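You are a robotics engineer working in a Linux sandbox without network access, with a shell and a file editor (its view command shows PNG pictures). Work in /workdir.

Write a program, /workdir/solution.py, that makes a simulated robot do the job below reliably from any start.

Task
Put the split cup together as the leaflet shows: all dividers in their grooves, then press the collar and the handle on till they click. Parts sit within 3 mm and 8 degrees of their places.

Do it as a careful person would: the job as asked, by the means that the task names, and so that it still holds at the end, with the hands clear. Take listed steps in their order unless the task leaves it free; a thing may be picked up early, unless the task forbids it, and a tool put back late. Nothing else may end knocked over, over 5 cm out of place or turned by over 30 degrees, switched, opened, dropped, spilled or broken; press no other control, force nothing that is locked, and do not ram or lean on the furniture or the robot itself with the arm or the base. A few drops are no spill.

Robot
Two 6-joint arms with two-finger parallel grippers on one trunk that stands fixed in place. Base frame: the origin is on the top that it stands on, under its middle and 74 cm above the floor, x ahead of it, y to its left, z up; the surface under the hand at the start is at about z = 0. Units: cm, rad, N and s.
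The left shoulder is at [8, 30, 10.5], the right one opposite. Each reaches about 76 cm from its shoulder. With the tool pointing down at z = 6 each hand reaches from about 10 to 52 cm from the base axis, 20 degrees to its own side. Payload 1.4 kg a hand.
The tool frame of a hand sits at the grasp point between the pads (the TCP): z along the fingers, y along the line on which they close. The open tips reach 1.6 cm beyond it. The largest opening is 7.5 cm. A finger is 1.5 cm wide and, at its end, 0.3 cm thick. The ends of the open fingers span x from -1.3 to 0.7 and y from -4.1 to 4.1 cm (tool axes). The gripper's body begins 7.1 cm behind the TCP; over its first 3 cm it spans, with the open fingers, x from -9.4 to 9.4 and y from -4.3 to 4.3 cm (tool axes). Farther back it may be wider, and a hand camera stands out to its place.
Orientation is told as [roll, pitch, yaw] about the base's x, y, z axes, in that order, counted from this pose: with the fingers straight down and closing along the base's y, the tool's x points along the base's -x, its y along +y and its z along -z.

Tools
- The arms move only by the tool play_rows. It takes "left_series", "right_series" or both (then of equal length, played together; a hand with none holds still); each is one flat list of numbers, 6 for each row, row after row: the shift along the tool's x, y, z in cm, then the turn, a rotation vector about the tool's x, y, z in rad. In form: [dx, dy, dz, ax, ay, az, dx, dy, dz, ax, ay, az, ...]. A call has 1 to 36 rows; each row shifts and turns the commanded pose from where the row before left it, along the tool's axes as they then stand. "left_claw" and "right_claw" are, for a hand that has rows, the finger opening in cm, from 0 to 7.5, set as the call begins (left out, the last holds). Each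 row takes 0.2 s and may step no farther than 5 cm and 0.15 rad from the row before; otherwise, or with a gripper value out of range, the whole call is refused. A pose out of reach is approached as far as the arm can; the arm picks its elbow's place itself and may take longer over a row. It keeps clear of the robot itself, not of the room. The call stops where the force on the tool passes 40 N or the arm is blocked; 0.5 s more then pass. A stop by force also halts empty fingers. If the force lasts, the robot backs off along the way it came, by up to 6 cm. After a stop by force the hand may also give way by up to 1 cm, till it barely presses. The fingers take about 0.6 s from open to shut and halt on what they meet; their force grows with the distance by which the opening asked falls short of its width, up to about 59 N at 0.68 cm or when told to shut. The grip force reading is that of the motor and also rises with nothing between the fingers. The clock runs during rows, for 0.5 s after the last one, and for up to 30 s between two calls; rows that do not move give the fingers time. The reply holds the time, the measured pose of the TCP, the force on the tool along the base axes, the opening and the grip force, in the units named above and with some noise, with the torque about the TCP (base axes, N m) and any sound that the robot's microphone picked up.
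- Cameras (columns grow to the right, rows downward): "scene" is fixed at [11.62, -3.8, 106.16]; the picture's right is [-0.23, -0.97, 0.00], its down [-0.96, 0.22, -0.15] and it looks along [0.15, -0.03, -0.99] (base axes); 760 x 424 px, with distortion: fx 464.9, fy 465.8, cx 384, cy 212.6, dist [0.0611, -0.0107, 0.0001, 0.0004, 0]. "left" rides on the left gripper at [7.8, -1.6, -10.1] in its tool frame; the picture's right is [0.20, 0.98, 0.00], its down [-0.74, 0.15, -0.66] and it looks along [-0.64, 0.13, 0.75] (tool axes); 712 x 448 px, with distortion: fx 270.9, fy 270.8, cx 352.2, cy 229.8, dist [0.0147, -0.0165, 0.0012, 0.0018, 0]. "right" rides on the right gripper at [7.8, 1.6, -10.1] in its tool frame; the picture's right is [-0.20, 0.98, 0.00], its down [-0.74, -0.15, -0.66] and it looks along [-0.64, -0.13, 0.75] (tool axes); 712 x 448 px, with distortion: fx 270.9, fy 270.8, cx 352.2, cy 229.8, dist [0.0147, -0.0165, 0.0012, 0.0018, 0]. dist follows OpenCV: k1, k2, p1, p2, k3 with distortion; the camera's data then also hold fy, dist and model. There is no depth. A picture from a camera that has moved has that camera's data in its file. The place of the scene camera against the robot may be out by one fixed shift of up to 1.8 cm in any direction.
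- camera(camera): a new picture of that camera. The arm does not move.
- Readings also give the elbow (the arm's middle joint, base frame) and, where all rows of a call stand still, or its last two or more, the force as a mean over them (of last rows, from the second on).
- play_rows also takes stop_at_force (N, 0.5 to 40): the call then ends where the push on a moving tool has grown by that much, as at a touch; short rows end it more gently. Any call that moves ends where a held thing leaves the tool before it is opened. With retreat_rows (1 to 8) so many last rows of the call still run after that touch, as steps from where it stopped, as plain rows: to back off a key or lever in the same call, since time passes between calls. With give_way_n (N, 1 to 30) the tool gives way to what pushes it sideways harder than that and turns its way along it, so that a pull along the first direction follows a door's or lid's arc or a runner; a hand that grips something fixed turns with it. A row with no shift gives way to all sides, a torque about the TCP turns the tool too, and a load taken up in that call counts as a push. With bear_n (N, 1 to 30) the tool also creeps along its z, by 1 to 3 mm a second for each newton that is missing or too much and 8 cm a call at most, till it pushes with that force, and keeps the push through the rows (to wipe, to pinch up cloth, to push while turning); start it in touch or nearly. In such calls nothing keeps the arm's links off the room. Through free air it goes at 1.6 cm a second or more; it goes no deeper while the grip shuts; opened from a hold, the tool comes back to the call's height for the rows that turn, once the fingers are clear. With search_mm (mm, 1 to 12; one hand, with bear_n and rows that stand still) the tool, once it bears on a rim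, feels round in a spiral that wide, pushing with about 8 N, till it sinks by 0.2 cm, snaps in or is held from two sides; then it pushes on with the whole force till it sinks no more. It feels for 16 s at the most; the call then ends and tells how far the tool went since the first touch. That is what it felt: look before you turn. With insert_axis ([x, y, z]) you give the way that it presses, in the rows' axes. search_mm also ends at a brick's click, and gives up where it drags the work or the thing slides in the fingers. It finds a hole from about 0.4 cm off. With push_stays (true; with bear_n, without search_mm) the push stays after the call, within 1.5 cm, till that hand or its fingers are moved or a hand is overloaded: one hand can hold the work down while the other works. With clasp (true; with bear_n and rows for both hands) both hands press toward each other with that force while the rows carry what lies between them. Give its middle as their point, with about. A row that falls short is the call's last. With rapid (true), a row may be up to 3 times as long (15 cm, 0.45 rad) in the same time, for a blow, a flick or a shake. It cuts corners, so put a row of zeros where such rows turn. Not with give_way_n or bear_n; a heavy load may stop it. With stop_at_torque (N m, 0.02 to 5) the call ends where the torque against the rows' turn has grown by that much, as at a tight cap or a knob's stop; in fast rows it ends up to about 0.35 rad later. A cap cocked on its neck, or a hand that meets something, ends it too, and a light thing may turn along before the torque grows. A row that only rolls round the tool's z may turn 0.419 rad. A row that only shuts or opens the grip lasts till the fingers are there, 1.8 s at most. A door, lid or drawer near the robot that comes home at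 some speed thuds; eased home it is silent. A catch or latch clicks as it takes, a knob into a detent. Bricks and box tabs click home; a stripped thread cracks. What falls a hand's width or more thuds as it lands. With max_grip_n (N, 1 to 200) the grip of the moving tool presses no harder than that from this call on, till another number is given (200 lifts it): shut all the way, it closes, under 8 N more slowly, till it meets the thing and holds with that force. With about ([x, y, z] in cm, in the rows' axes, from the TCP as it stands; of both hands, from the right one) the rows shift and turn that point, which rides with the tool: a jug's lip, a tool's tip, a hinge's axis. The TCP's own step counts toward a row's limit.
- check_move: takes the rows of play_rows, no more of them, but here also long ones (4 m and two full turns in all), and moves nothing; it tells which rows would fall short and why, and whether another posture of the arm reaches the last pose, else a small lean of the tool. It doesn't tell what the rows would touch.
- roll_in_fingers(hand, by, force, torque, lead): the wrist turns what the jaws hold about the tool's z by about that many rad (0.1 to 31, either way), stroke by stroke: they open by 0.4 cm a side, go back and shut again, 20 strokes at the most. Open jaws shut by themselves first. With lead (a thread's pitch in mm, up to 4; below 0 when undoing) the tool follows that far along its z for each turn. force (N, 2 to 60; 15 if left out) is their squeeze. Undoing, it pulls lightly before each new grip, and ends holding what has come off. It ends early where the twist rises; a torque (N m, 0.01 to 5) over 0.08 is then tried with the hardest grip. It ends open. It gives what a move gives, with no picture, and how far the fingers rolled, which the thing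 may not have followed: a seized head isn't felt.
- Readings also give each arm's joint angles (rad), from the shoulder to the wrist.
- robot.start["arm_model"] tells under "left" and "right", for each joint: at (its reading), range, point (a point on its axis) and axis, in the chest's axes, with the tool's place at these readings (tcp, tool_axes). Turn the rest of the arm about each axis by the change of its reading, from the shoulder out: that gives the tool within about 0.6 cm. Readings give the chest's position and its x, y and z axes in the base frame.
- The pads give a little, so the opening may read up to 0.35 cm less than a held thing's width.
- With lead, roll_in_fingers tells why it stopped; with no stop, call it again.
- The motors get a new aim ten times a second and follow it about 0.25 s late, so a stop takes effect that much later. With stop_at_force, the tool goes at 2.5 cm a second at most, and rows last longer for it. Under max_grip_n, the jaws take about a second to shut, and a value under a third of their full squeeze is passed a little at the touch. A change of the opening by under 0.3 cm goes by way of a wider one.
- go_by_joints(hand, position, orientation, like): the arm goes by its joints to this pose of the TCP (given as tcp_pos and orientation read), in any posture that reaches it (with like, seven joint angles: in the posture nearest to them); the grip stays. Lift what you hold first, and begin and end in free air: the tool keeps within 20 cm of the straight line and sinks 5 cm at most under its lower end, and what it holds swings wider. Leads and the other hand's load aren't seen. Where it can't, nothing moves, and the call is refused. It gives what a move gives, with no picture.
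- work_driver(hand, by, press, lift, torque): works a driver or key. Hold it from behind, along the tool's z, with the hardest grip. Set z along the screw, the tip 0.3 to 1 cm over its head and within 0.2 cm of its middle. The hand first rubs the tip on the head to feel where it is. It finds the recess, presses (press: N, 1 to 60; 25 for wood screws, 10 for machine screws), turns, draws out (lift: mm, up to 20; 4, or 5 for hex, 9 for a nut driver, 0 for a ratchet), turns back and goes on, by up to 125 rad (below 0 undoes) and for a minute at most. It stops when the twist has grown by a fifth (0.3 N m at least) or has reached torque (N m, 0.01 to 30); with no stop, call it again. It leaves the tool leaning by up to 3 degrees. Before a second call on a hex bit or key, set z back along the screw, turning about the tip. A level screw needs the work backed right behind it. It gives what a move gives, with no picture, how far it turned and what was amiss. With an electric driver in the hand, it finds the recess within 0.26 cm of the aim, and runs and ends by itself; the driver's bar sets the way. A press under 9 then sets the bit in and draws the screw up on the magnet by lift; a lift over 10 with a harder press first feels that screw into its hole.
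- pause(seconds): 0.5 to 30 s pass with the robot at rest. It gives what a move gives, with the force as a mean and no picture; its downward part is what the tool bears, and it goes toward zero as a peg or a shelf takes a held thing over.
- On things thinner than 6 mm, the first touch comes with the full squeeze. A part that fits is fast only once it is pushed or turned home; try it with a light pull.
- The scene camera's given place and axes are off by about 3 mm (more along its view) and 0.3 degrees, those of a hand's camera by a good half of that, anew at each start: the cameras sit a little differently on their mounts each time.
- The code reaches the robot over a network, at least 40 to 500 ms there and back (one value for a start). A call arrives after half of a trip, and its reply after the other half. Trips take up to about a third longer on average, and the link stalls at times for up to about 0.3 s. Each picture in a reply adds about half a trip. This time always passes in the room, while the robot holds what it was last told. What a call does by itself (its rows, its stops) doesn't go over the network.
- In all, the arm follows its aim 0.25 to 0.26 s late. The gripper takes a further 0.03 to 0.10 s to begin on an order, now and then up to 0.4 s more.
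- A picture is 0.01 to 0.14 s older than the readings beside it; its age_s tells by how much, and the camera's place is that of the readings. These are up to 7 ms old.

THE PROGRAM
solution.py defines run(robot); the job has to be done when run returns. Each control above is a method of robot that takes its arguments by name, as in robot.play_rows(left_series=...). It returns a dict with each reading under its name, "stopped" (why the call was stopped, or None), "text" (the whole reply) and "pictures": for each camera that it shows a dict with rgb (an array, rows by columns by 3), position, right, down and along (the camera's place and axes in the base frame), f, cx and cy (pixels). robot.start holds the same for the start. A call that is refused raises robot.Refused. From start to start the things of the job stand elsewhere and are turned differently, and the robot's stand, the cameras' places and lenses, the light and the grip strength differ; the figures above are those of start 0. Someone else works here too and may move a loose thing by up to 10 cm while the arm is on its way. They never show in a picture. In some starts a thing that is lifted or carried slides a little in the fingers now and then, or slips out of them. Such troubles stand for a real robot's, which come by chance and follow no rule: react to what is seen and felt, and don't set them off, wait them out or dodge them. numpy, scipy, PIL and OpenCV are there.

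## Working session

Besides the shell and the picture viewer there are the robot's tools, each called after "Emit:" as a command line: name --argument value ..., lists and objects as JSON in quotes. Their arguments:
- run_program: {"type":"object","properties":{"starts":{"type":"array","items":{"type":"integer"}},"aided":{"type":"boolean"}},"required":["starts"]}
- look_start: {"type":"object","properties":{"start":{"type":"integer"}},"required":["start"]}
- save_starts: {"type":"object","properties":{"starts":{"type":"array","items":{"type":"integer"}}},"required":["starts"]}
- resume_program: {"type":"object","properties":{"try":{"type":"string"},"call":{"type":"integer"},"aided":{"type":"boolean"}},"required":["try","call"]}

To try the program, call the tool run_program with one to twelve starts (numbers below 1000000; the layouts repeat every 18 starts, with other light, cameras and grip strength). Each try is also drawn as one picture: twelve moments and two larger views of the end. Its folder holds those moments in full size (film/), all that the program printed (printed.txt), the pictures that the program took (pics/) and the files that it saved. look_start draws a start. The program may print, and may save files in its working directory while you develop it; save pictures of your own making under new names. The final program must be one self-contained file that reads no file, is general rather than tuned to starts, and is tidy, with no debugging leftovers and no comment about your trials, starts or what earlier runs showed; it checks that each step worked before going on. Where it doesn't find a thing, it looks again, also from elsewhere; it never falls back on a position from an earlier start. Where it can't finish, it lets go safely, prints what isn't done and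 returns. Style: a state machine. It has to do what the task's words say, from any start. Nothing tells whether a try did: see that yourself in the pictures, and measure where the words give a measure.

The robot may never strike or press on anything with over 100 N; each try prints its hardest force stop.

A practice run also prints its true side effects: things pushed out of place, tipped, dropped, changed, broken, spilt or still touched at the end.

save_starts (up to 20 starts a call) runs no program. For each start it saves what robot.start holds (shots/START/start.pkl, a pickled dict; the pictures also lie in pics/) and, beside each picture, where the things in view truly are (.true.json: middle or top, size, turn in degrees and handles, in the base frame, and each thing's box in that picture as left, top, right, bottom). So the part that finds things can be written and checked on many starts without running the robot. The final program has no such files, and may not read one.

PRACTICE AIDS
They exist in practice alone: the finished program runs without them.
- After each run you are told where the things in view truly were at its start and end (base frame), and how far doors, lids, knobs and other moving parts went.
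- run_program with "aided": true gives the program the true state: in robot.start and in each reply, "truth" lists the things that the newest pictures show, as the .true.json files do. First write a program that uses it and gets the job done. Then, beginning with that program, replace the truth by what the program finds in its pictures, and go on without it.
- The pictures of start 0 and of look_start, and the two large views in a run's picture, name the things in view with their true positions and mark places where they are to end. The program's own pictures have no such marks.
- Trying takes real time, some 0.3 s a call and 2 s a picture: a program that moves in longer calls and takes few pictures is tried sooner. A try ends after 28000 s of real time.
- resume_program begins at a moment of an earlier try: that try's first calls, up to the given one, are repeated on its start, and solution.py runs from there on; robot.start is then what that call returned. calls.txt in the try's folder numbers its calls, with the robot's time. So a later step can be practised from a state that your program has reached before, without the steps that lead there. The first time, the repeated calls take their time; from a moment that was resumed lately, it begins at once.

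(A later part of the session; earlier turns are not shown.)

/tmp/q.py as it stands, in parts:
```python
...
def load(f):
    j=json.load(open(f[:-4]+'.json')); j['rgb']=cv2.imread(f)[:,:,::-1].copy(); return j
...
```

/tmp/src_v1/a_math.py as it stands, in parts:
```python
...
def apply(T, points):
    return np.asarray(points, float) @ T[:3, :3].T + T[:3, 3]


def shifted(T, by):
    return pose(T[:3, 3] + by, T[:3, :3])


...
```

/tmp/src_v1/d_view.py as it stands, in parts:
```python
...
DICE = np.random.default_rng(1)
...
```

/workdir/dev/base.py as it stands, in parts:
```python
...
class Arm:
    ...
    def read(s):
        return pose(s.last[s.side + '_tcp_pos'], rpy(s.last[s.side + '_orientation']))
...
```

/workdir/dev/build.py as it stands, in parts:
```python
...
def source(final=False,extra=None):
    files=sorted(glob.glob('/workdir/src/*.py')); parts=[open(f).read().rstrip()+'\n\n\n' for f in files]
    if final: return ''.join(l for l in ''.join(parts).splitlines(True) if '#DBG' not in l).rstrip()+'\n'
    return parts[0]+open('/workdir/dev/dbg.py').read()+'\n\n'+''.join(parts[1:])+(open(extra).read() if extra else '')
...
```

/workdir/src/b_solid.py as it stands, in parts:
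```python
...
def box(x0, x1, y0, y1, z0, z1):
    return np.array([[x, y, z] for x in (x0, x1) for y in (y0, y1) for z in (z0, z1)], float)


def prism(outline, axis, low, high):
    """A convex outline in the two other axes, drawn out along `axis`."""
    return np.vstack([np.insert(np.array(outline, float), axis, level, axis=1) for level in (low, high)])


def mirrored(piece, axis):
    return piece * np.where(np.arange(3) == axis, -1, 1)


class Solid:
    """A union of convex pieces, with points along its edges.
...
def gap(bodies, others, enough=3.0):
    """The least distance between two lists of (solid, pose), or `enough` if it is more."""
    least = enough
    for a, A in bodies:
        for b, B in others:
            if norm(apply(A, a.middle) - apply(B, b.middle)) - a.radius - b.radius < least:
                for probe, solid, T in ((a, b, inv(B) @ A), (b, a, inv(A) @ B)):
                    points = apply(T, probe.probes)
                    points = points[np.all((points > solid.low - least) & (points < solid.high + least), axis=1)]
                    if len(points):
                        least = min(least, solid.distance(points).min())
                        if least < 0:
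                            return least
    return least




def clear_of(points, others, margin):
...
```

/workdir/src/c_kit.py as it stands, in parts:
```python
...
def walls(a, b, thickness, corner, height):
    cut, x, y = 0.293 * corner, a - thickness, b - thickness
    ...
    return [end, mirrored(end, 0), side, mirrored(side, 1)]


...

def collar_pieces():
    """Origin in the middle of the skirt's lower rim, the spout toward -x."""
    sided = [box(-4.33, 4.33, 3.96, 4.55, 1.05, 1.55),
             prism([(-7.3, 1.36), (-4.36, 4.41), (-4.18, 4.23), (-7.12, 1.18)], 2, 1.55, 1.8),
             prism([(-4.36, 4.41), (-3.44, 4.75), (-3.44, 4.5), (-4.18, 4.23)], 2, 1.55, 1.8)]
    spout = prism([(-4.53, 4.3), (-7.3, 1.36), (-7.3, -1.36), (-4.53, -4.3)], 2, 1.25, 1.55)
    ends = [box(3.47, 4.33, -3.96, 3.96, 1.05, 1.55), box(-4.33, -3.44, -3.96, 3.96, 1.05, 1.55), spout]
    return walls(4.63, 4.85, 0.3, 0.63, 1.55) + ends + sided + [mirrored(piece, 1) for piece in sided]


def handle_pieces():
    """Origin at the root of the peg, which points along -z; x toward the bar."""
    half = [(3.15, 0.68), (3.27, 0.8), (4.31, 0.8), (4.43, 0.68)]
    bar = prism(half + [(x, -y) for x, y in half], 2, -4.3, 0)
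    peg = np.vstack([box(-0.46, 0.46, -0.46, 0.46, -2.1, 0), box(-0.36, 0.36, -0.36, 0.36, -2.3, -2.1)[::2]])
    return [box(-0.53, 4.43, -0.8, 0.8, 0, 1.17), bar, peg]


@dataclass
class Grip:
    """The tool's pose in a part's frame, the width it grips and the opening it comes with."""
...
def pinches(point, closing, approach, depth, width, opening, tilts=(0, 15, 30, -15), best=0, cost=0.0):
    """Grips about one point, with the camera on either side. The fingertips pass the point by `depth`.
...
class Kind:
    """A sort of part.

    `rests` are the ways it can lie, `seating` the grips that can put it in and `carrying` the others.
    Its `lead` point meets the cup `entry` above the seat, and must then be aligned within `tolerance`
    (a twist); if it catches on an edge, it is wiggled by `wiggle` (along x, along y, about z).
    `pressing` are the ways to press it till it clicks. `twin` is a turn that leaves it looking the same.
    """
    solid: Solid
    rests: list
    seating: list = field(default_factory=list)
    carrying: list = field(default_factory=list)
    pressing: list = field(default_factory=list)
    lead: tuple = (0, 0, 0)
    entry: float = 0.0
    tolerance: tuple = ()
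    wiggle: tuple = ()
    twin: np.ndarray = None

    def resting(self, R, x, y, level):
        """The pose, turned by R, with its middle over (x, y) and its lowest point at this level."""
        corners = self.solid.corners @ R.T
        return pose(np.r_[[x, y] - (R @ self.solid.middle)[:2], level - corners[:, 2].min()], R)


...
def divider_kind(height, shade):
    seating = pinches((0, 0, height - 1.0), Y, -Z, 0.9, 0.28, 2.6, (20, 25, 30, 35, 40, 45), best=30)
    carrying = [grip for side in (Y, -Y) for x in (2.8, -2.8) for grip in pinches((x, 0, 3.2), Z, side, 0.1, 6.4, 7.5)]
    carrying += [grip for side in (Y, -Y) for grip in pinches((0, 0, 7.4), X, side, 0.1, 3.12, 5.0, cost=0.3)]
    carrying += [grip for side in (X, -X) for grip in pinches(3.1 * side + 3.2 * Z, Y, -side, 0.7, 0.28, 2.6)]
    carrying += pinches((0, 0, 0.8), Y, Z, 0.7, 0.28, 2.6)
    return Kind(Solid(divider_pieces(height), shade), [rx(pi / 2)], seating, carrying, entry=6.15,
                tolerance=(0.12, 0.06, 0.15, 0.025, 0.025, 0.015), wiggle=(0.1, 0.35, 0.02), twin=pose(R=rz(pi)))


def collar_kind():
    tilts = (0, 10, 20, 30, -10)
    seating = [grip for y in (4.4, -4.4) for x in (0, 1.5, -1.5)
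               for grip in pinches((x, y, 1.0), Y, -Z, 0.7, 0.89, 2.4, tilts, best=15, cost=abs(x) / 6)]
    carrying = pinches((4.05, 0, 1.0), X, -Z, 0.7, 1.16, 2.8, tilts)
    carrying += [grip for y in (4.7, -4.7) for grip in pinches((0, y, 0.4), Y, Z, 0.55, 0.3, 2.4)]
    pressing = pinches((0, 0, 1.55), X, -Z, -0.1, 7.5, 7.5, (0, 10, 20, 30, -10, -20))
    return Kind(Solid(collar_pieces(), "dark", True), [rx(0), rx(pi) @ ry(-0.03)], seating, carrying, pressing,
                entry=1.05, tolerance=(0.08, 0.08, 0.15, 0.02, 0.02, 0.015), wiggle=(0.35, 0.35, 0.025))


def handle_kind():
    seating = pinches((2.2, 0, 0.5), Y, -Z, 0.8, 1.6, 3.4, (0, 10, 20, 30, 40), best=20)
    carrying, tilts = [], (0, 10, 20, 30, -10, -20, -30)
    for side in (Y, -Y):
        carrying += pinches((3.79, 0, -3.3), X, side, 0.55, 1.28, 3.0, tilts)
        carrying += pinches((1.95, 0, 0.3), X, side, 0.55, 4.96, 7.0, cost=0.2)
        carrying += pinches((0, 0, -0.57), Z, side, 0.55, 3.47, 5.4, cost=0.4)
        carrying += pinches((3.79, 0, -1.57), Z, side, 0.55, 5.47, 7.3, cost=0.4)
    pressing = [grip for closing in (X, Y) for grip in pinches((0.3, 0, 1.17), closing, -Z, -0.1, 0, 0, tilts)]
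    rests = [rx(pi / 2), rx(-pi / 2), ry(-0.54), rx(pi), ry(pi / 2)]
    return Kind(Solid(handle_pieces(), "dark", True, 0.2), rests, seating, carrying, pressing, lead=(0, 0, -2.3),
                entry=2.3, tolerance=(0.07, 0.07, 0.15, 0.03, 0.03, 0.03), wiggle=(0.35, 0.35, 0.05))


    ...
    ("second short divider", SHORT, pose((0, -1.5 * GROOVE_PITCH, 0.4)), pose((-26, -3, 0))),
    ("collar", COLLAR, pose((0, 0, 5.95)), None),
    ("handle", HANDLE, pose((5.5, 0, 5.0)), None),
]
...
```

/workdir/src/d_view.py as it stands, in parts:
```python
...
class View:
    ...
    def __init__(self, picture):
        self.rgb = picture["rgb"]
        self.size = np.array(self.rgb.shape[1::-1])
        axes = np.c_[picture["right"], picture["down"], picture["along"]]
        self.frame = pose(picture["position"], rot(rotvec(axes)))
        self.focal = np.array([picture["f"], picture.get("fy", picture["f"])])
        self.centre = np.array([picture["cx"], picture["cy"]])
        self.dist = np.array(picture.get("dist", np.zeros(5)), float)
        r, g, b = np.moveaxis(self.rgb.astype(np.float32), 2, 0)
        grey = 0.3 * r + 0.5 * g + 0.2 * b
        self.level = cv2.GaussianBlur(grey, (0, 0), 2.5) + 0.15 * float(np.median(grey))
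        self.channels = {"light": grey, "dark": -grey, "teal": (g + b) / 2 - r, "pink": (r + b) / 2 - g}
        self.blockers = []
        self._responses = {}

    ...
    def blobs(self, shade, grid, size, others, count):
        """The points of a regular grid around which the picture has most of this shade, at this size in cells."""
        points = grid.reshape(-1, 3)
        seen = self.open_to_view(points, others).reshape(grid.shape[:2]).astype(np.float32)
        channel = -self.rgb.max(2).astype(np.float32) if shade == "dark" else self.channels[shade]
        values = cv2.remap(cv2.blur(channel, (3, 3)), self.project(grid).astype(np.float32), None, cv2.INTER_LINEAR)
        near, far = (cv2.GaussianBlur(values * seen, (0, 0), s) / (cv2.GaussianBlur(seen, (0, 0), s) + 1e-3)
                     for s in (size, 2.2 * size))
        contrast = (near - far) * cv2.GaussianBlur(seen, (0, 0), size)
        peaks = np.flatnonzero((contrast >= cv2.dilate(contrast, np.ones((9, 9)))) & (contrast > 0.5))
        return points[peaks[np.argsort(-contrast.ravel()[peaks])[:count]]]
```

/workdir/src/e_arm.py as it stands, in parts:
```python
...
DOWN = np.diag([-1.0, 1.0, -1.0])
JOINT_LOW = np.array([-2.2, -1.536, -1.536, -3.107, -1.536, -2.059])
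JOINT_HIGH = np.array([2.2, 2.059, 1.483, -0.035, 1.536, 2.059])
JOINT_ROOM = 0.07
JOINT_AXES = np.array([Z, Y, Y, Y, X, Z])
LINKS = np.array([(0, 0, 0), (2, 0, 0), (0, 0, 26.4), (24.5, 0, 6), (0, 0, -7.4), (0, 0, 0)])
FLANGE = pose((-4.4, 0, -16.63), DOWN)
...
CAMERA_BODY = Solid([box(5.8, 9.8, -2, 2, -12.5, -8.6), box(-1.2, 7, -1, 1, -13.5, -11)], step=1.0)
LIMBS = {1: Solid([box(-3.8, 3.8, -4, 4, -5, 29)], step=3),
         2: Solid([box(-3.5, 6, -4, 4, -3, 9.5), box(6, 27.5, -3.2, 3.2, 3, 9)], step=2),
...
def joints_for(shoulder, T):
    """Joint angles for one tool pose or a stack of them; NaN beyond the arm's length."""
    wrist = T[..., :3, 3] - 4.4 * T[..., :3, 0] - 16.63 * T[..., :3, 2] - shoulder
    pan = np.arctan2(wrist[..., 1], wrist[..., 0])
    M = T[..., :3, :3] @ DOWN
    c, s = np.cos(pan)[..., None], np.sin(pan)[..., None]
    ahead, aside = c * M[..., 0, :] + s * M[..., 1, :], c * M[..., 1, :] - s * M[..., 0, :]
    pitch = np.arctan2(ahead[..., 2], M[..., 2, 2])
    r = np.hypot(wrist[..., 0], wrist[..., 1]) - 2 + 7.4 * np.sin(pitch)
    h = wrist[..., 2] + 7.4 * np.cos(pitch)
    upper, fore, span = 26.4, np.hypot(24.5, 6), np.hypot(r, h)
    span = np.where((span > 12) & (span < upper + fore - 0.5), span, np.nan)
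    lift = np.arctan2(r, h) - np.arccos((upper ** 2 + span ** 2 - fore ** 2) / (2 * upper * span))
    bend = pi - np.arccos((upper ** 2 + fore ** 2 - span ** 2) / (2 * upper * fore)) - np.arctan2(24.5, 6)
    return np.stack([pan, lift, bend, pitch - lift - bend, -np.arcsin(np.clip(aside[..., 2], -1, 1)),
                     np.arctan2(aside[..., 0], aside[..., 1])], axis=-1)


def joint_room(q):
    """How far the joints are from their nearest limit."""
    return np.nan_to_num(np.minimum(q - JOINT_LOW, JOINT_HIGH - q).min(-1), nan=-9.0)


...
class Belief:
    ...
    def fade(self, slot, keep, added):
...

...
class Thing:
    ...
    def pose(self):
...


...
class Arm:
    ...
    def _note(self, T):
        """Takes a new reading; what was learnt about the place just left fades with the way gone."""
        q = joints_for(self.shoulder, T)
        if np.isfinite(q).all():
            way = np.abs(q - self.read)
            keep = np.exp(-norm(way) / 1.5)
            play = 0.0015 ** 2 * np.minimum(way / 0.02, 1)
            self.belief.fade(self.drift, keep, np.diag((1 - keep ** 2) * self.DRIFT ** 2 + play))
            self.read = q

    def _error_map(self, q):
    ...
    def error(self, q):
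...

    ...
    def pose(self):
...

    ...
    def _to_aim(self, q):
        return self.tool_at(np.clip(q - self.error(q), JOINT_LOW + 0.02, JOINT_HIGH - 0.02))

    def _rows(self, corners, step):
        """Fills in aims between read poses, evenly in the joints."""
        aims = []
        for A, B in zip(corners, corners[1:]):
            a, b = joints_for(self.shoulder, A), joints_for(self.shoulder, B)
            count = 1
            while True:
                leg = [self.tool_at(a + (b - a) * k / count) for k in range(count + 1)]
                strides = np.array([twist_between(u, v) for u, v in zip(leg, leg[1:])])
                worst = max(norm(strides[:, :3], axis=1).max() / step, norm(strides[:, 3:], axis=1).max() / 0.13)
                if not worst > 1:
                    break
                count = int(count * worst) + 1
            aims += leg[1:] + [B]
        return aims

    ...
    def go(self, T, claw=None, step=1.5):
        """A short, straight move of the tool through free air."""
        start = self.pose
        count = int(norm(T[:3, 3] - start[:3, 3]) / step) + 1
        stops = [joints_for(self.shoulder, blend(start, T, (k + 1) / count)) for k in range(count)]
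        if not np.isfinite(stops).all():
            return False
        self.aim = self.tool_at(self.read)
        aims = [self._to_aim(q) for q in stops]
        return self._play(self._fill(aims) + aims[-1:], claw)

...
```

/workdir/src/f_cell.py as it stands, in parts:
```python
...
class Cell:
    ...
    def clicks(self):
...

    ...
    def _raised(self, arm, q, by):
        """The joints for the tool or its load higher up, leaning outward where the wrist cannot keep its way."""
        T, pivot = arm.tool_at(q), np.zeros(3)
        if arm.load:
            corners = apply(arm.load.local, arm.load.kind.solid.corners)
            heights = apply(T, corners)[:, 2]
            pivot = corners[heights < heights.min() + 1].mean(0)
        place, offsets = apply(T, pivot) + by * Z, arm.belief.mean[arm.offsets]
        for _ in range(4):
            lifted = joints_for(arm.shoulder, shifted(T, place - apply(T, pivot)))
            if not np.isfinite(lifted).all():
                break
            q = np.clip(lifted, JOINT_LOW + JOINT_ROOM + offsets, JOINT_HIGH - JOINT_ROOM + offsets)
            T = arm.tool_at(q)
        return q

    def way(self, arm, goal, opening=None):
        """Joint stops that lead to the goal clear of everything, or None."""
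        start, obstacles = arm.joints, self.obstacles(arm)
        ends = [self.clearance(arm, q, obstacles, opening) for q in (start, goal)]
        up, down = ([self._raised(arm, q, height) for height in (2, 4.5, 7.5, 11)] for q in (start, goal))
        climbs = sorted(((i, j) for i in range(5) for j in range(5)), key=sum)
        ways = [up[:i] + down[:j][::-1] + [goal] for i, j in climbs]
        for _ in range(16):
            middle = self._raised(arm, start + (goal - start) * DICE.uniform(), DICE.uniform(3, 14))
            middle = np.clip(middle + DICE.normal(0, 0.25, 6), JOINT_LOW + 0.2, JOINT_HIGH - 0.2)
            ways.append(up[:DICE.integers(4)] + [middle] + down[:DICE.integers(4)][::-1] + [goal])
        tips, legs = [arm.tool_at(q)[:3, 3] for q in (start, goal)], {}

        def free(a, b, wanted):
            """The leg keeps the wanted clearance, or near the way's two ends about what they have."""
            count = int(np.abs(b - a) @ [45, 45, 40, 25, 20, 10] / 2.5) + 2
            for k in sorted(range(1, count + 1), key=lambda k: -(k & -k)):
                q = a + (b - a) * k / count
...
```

```bash
cd /workdir; cp -r src dev/src_007; python3 - <<'EOF'
import re
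def sub(f,a,b,n=1):
    s=open('/workdir/src/'+f).read(); assert s.count(a)>=1,(f,a); open('/workdir/src/'+f,'w').write(s.replace(a,b) if n==0 else s.replace(a,b,n))
def between(f,a,b,new):
    s=open('/workdir/src/'+f).read(); i=s.index(a); j=s.index(b,i); open('/workdir/src/'+f,'w').write(s[:i]+new+s[j:])
sub('b_solid.py','    return least\n\n\n\n\ndef clear_of','    return least\n\n\ndef clear_of')
between('c_kit.py','def collar_pieces','@dataclass\nclass Grip','''def collar_pieces():
    """Origin in the middle of the skirt's lower rim, the spout toward -x."""
    sided = [box(-4.36, 4.36, 4.0, 4.55, 1.0, 1.4),
             prism([(-7.25, 1.39), (-4.42, 4.36), (-4.28, 4.22), (-7.11, 1.25)], 2, 1.4, 1.68),
             prism([(-4.42, 4.36), (-3.55, 4.64), (-3.55, 4.44), (-4.28, 4.22)], 2, 1.4, 1.68)]
    spout = prism([(-4.56, 4.26), (-7.31, 1.31), (-7.31, -1.31), (-4.56, -4.26)], 2, 1.22, 1.4)
    ends = [box(3.51, 4.36, -4.0, 4.0, 1.0, 1.4), box(-4.36, -3.47, -4.0, 4.0, 1.0, 1.4), spout]
    return walls(4.66, 4.85, 0.3, 0.7, 1.4) + ends + sided + [mirrored(piece, 1) for piece in sided]


def handle_pieces():
    """Origin at the root of the peg, which points along -z; x toward the bar."""
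    return [box(-0.52, 4.43, -0.77, 0.77, 0, 1.02), box(3.15, 4.43, -0.73, 0.73, -4.47, 0),
            box(-0.45, 0.45, -0.45, 0.45, -2.37, 0)]


''')
between('c_kit.py','    `rests` are the ways','    def resting','''    `rests` are the ways it can lie, `seating` the grips that can put it in and `carrying` the others.
    Its `lead` point meets the cup `entry` above the seat, and must then be aligned within `tolerance`
    (a twist); `wiggle` is how much it may be swung along x and y to find its way in.
    `pressing` are the ways to press it till it clicks. `twin` is a turn that leaves it looking the same.
    """
    solid: Solid
    rests: list
    seating: list = field(default_factory=list)
    carrying: list = field(default_factory=list)
    pressing: list = field(default_factory=list)
    lead: tuple = (0, 0, 0)
    entry: float = 0.0
    tolerance: tuple = ()
    wiggle: tuple = ()
    twin: np.ndarray = None

''')
sub('c_kit.py','wiggle=(0.1, 0.35, 0.02)','wiggle=(0.0, 0.5)')
sub('c_kit.py','pinches((x, y, 1.0), Y, -Z, 0.7, 0.89, 2.4','pinches((x, y, 1.0), Y, -Z, 0.65, 0.87, 2.4')
sub('c_kit.py','pinches((0, 0, 1.55), X','pinches((0, 0, 1.4), X')
sub('c_kit.py','entry=1.05, tolerance=(0.08, 0.08, 0.15, 0.02, 0.02, 0.015), wiggle=(0.35, 0.35, 0.025))','entry=1.0, tolerance=(0.08, 0.08, 0.15, 0.02, 0.02, 0.015), wiggle=(0.4, 0.4))')
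sub('c_kit.py','pinches((2.2, 0, 0.5), Y, -Z, 0.8,','pinches((2.0, 0, 0.5), Y, -Z, 0.7,')
sub('c_kit.py','pinches((3.79, 0, -3.3), X','pinches((3.79, 0, -3.45), X')
sub('c_kit.py','pinches((0, 0, -0.57), Z, side, 0.55, 3.47,','pinches((0, 0, -0.67), Z, side, 0.55, 3.42,')
sub('c_kit.py','pinches((3.79, 0, -1.57), Z, side, 0.55, 5.47,','pinches((3.79, 0, -1.72), Z, side, 0.55, 5.5,')
sub('c_kit.py','pinches((0.3, 0, 1.17), closing','pinches((0.3, 0, 1.02), closing')
sub('c_kit.py','''lead=(0, 0, -2.3),
                entry=2.3, tolerance=(0.07, 0.07, 0.15, 0.03, 0.03, 0.03), wiggle=(0.35, 0.35, 0.05))''','''lead=(0, 0, -2.37),
                entry=2.2, tolerance=(0.07, 0.07, 0.15, 0.03, 0.03, 0.03), wiggle=(0.4, 0.4))''')
sub('c_kit.py','pose((0, 0, 5.95))','pose((0, 0, 6.0))')
sub('c_kit.py','pose((5.5, 0, 5.0))','pose((5.5, 0, 5.2))')
sub('d_view.py','"dark": -grey,','"dark": -np.maximum.reduce([r, g, b]),')
sub('d_view.py','''        channel = -self.rgb.max(2).astype(np.float32) if shade == "dark" else self.channels[shade]
        values = cv2.remap(cv2.blur(channel, (3, 3)), self''','''        values = cv2.remap(cv2.blur(self.channels[shade], (3, 3)), self''')
# arm
sub('e_arm.py','JOINT_LOW = np.array([-2.2, -1.536, -1.536,','JOINT_LOW = np.array([-2.2, -1.536, -1.28,')
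sub('e_arm.py','JOINT_ROOM = 0.07\n','JOINT_ROOM = 0.07\nLOW_WEIGHT = np.array([1, 1, 0.2, 1, 1, 1])  # a nearly straight elbow has little reach left\n')
sub('e_arm.py','"""Joint angles for one tool pose or a stack of them; NaN beyond the arm\'s length."""','"""Joint angles for one tool pose or a stack of them; the elbow is straight for what is too far."""')
sub('e_arm.py','span = np.where((span > 12) & (span < upper + fore - 0.5), span, np.nan)','span = np.clip(span, 3, upper + fore - 1e-3)')
sub('e_arm.py','''    return np.nan_to_num(np.minimum(q - JOINT_LOW, JOINT_HIGH - q).min(-1), nan=-9.0)
''','''    return np.minimum((q - JOINT_LOW) * LOW_WEIGHT, JOINT_HIGH - q).min(-1)


def within_limits(q, room):
    return np.clip(q, JOINT_LOW + room / LOW_WEIGHT, JOINT_HIGH - room)
''')
sub('e_arm.py','''        if np.isfinite(q).all():
            way = np.abs(q - self.read)
            keep = np.exp(-norm(way) / 1.5)
            play = 0.0015 ** 2 * np.minimum(way / 0.02, 1)
            self.belief.fade(self.drift, keep, np.diag((1 - keep ** 2) * self.DRIFT ** 2 + play))
            self.read = q
''','''        way = np.abs(q - self.read)
        keep = np.exp(-norm(way) / 1.5)
        play = 0.0015 ** 2 * np.minimum(way / 0.02, 1)
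        self.belief.fade(self.drift, keep, np.diag((1 - keep ** 2) * self.DRIFT ** 2 + play))
        self.read = q
''')
sub('e_arm.py','np.clip(q - self.error(q), JOINT_LOW + 0.02, JOINT_HIGH - 0.02)','within_limits(q - self.error(q), 0.02)')
sub('e_arm.py','''        if not np.isfinite(stops).all():
            return False
''','')
sub('e_arm.py','if not worst > 1:','if worst <= 1:')
sub('e_arm.py','LIMBS = {1:','ARM_BASE = Solid([box(-7, 6.5, -7.5, 7.5, -10.5, -5)], step=3)\nLIMBS = {1:')
sub('f_cell.py','''            lifted = joints_for(arm.shoulder, shifted(T, place - apply(T, pivot)))
            if not np.isfinite(lifted).all():
                break
            q = np.clip(lifted, JOINT_LOW + JOINT_ROOM + offsets, JOINT_HIGH - JOINT_ROOM + offsets)
''','''            lifted = joints_for(arm.shoulder, shifted(T, place - apply(T, pivot)))
            q = within_limits(lifted - offsets, JOINT_ROOM) + offsets
''')
sub('f_cell.py','np.clip(middle + DICE.normal(0, 0.25, 6), JOINT_LOW + 0.2, JOINT_HIGH - 0.2)','within_limits(middle + DICE.normal(0, 0.25, 6), 0.15)')
EOF
python3 - <<'EOF'
import pickle,glob
for d in sorted(glob.glob('/workdir/runs/00[4-9]*')):
    try: st,log=pickle.load(open(d+'/calls.pkl','rb'))
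    except Exception as e: continue
    o=[]
    for n,k,r in log:
        for s in('left','right'):
            if k.get(s+'_claw')==0: o.append((r[s+'_opening'],round(r[s+'_grip_force'])))
    print(d[-11:],o[:10])
EOF
grep -rh "opening" /workdir/runs/002_start0/printed.txt /workdir/runs/003_start8/printed.txt | head
```

```text
/004_start0 []
004_start14 []
/004_start2 []
/004_start4 []
/004_start6 []
/004_start9 []
/005_start0 [(0.19, 59), (0.22, 59)]
/006_start2 [(0.21, 56), (0.22, 55)]
/006_start6 [(0.2, 50), (0.2, 50), (0.19, 50), (0.19, 50)]
007_start11 [(0.18, 52)]
007_start15 [(0.2, 54), (0.22, 54), (0.19, 54), (0.2, 54)]
007_start17 [(0.21, 56), (0.22, 57), (0.19, 57), (0.2, 57)]
/007_start2 [(0.2, 56), (0.22, 56), (0.2, 56), (0.19, 56), (0.77, 56), (0.75, 56), (1.33, 56), (1.55, 56), (0.0, 43), (0.0, 42)]
/007_start6 [(0.17, 50), (0.18, 50), (0.19, 50), (0.21, 50), (0.76, 50), (0.78, 50)]
/007_start7 [(0.23, 57), (0.23, 57), (0.18, 57), (0.2, 58), (0.76, 57), (4.88, 57), (1.53, 57), (1.74, 57), (0.0, 41), (1.73, 57)]
008_start17 []
009_start17 []
dict_keys(['stopped', 'text', 'time', 'left_tcp_pos', 'left_orientation', 'left_wrist_force', 'left_ft_torque', 'left_opening', 'left_grip_force', 'left_joint angles', 'left_elbow', 'right_tcp_pos', 'right_orientation', 'right_wrist_force', 'right_ft_torque', 'right_opening', 'right_grip_force', 'right_joint angles', 'right_elbow', 'chest position', 'chest axes', 'truth', 'pictures', 'arm_model'])
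left_opening: 7.47
right_opening: 7.51
left_opening: 7.47
right_opening: 7.51
left_opening: 7.47
right_opening: 7.51
left_opening: 7.47
right_opening: 7.51
left_opening: 7.47
```

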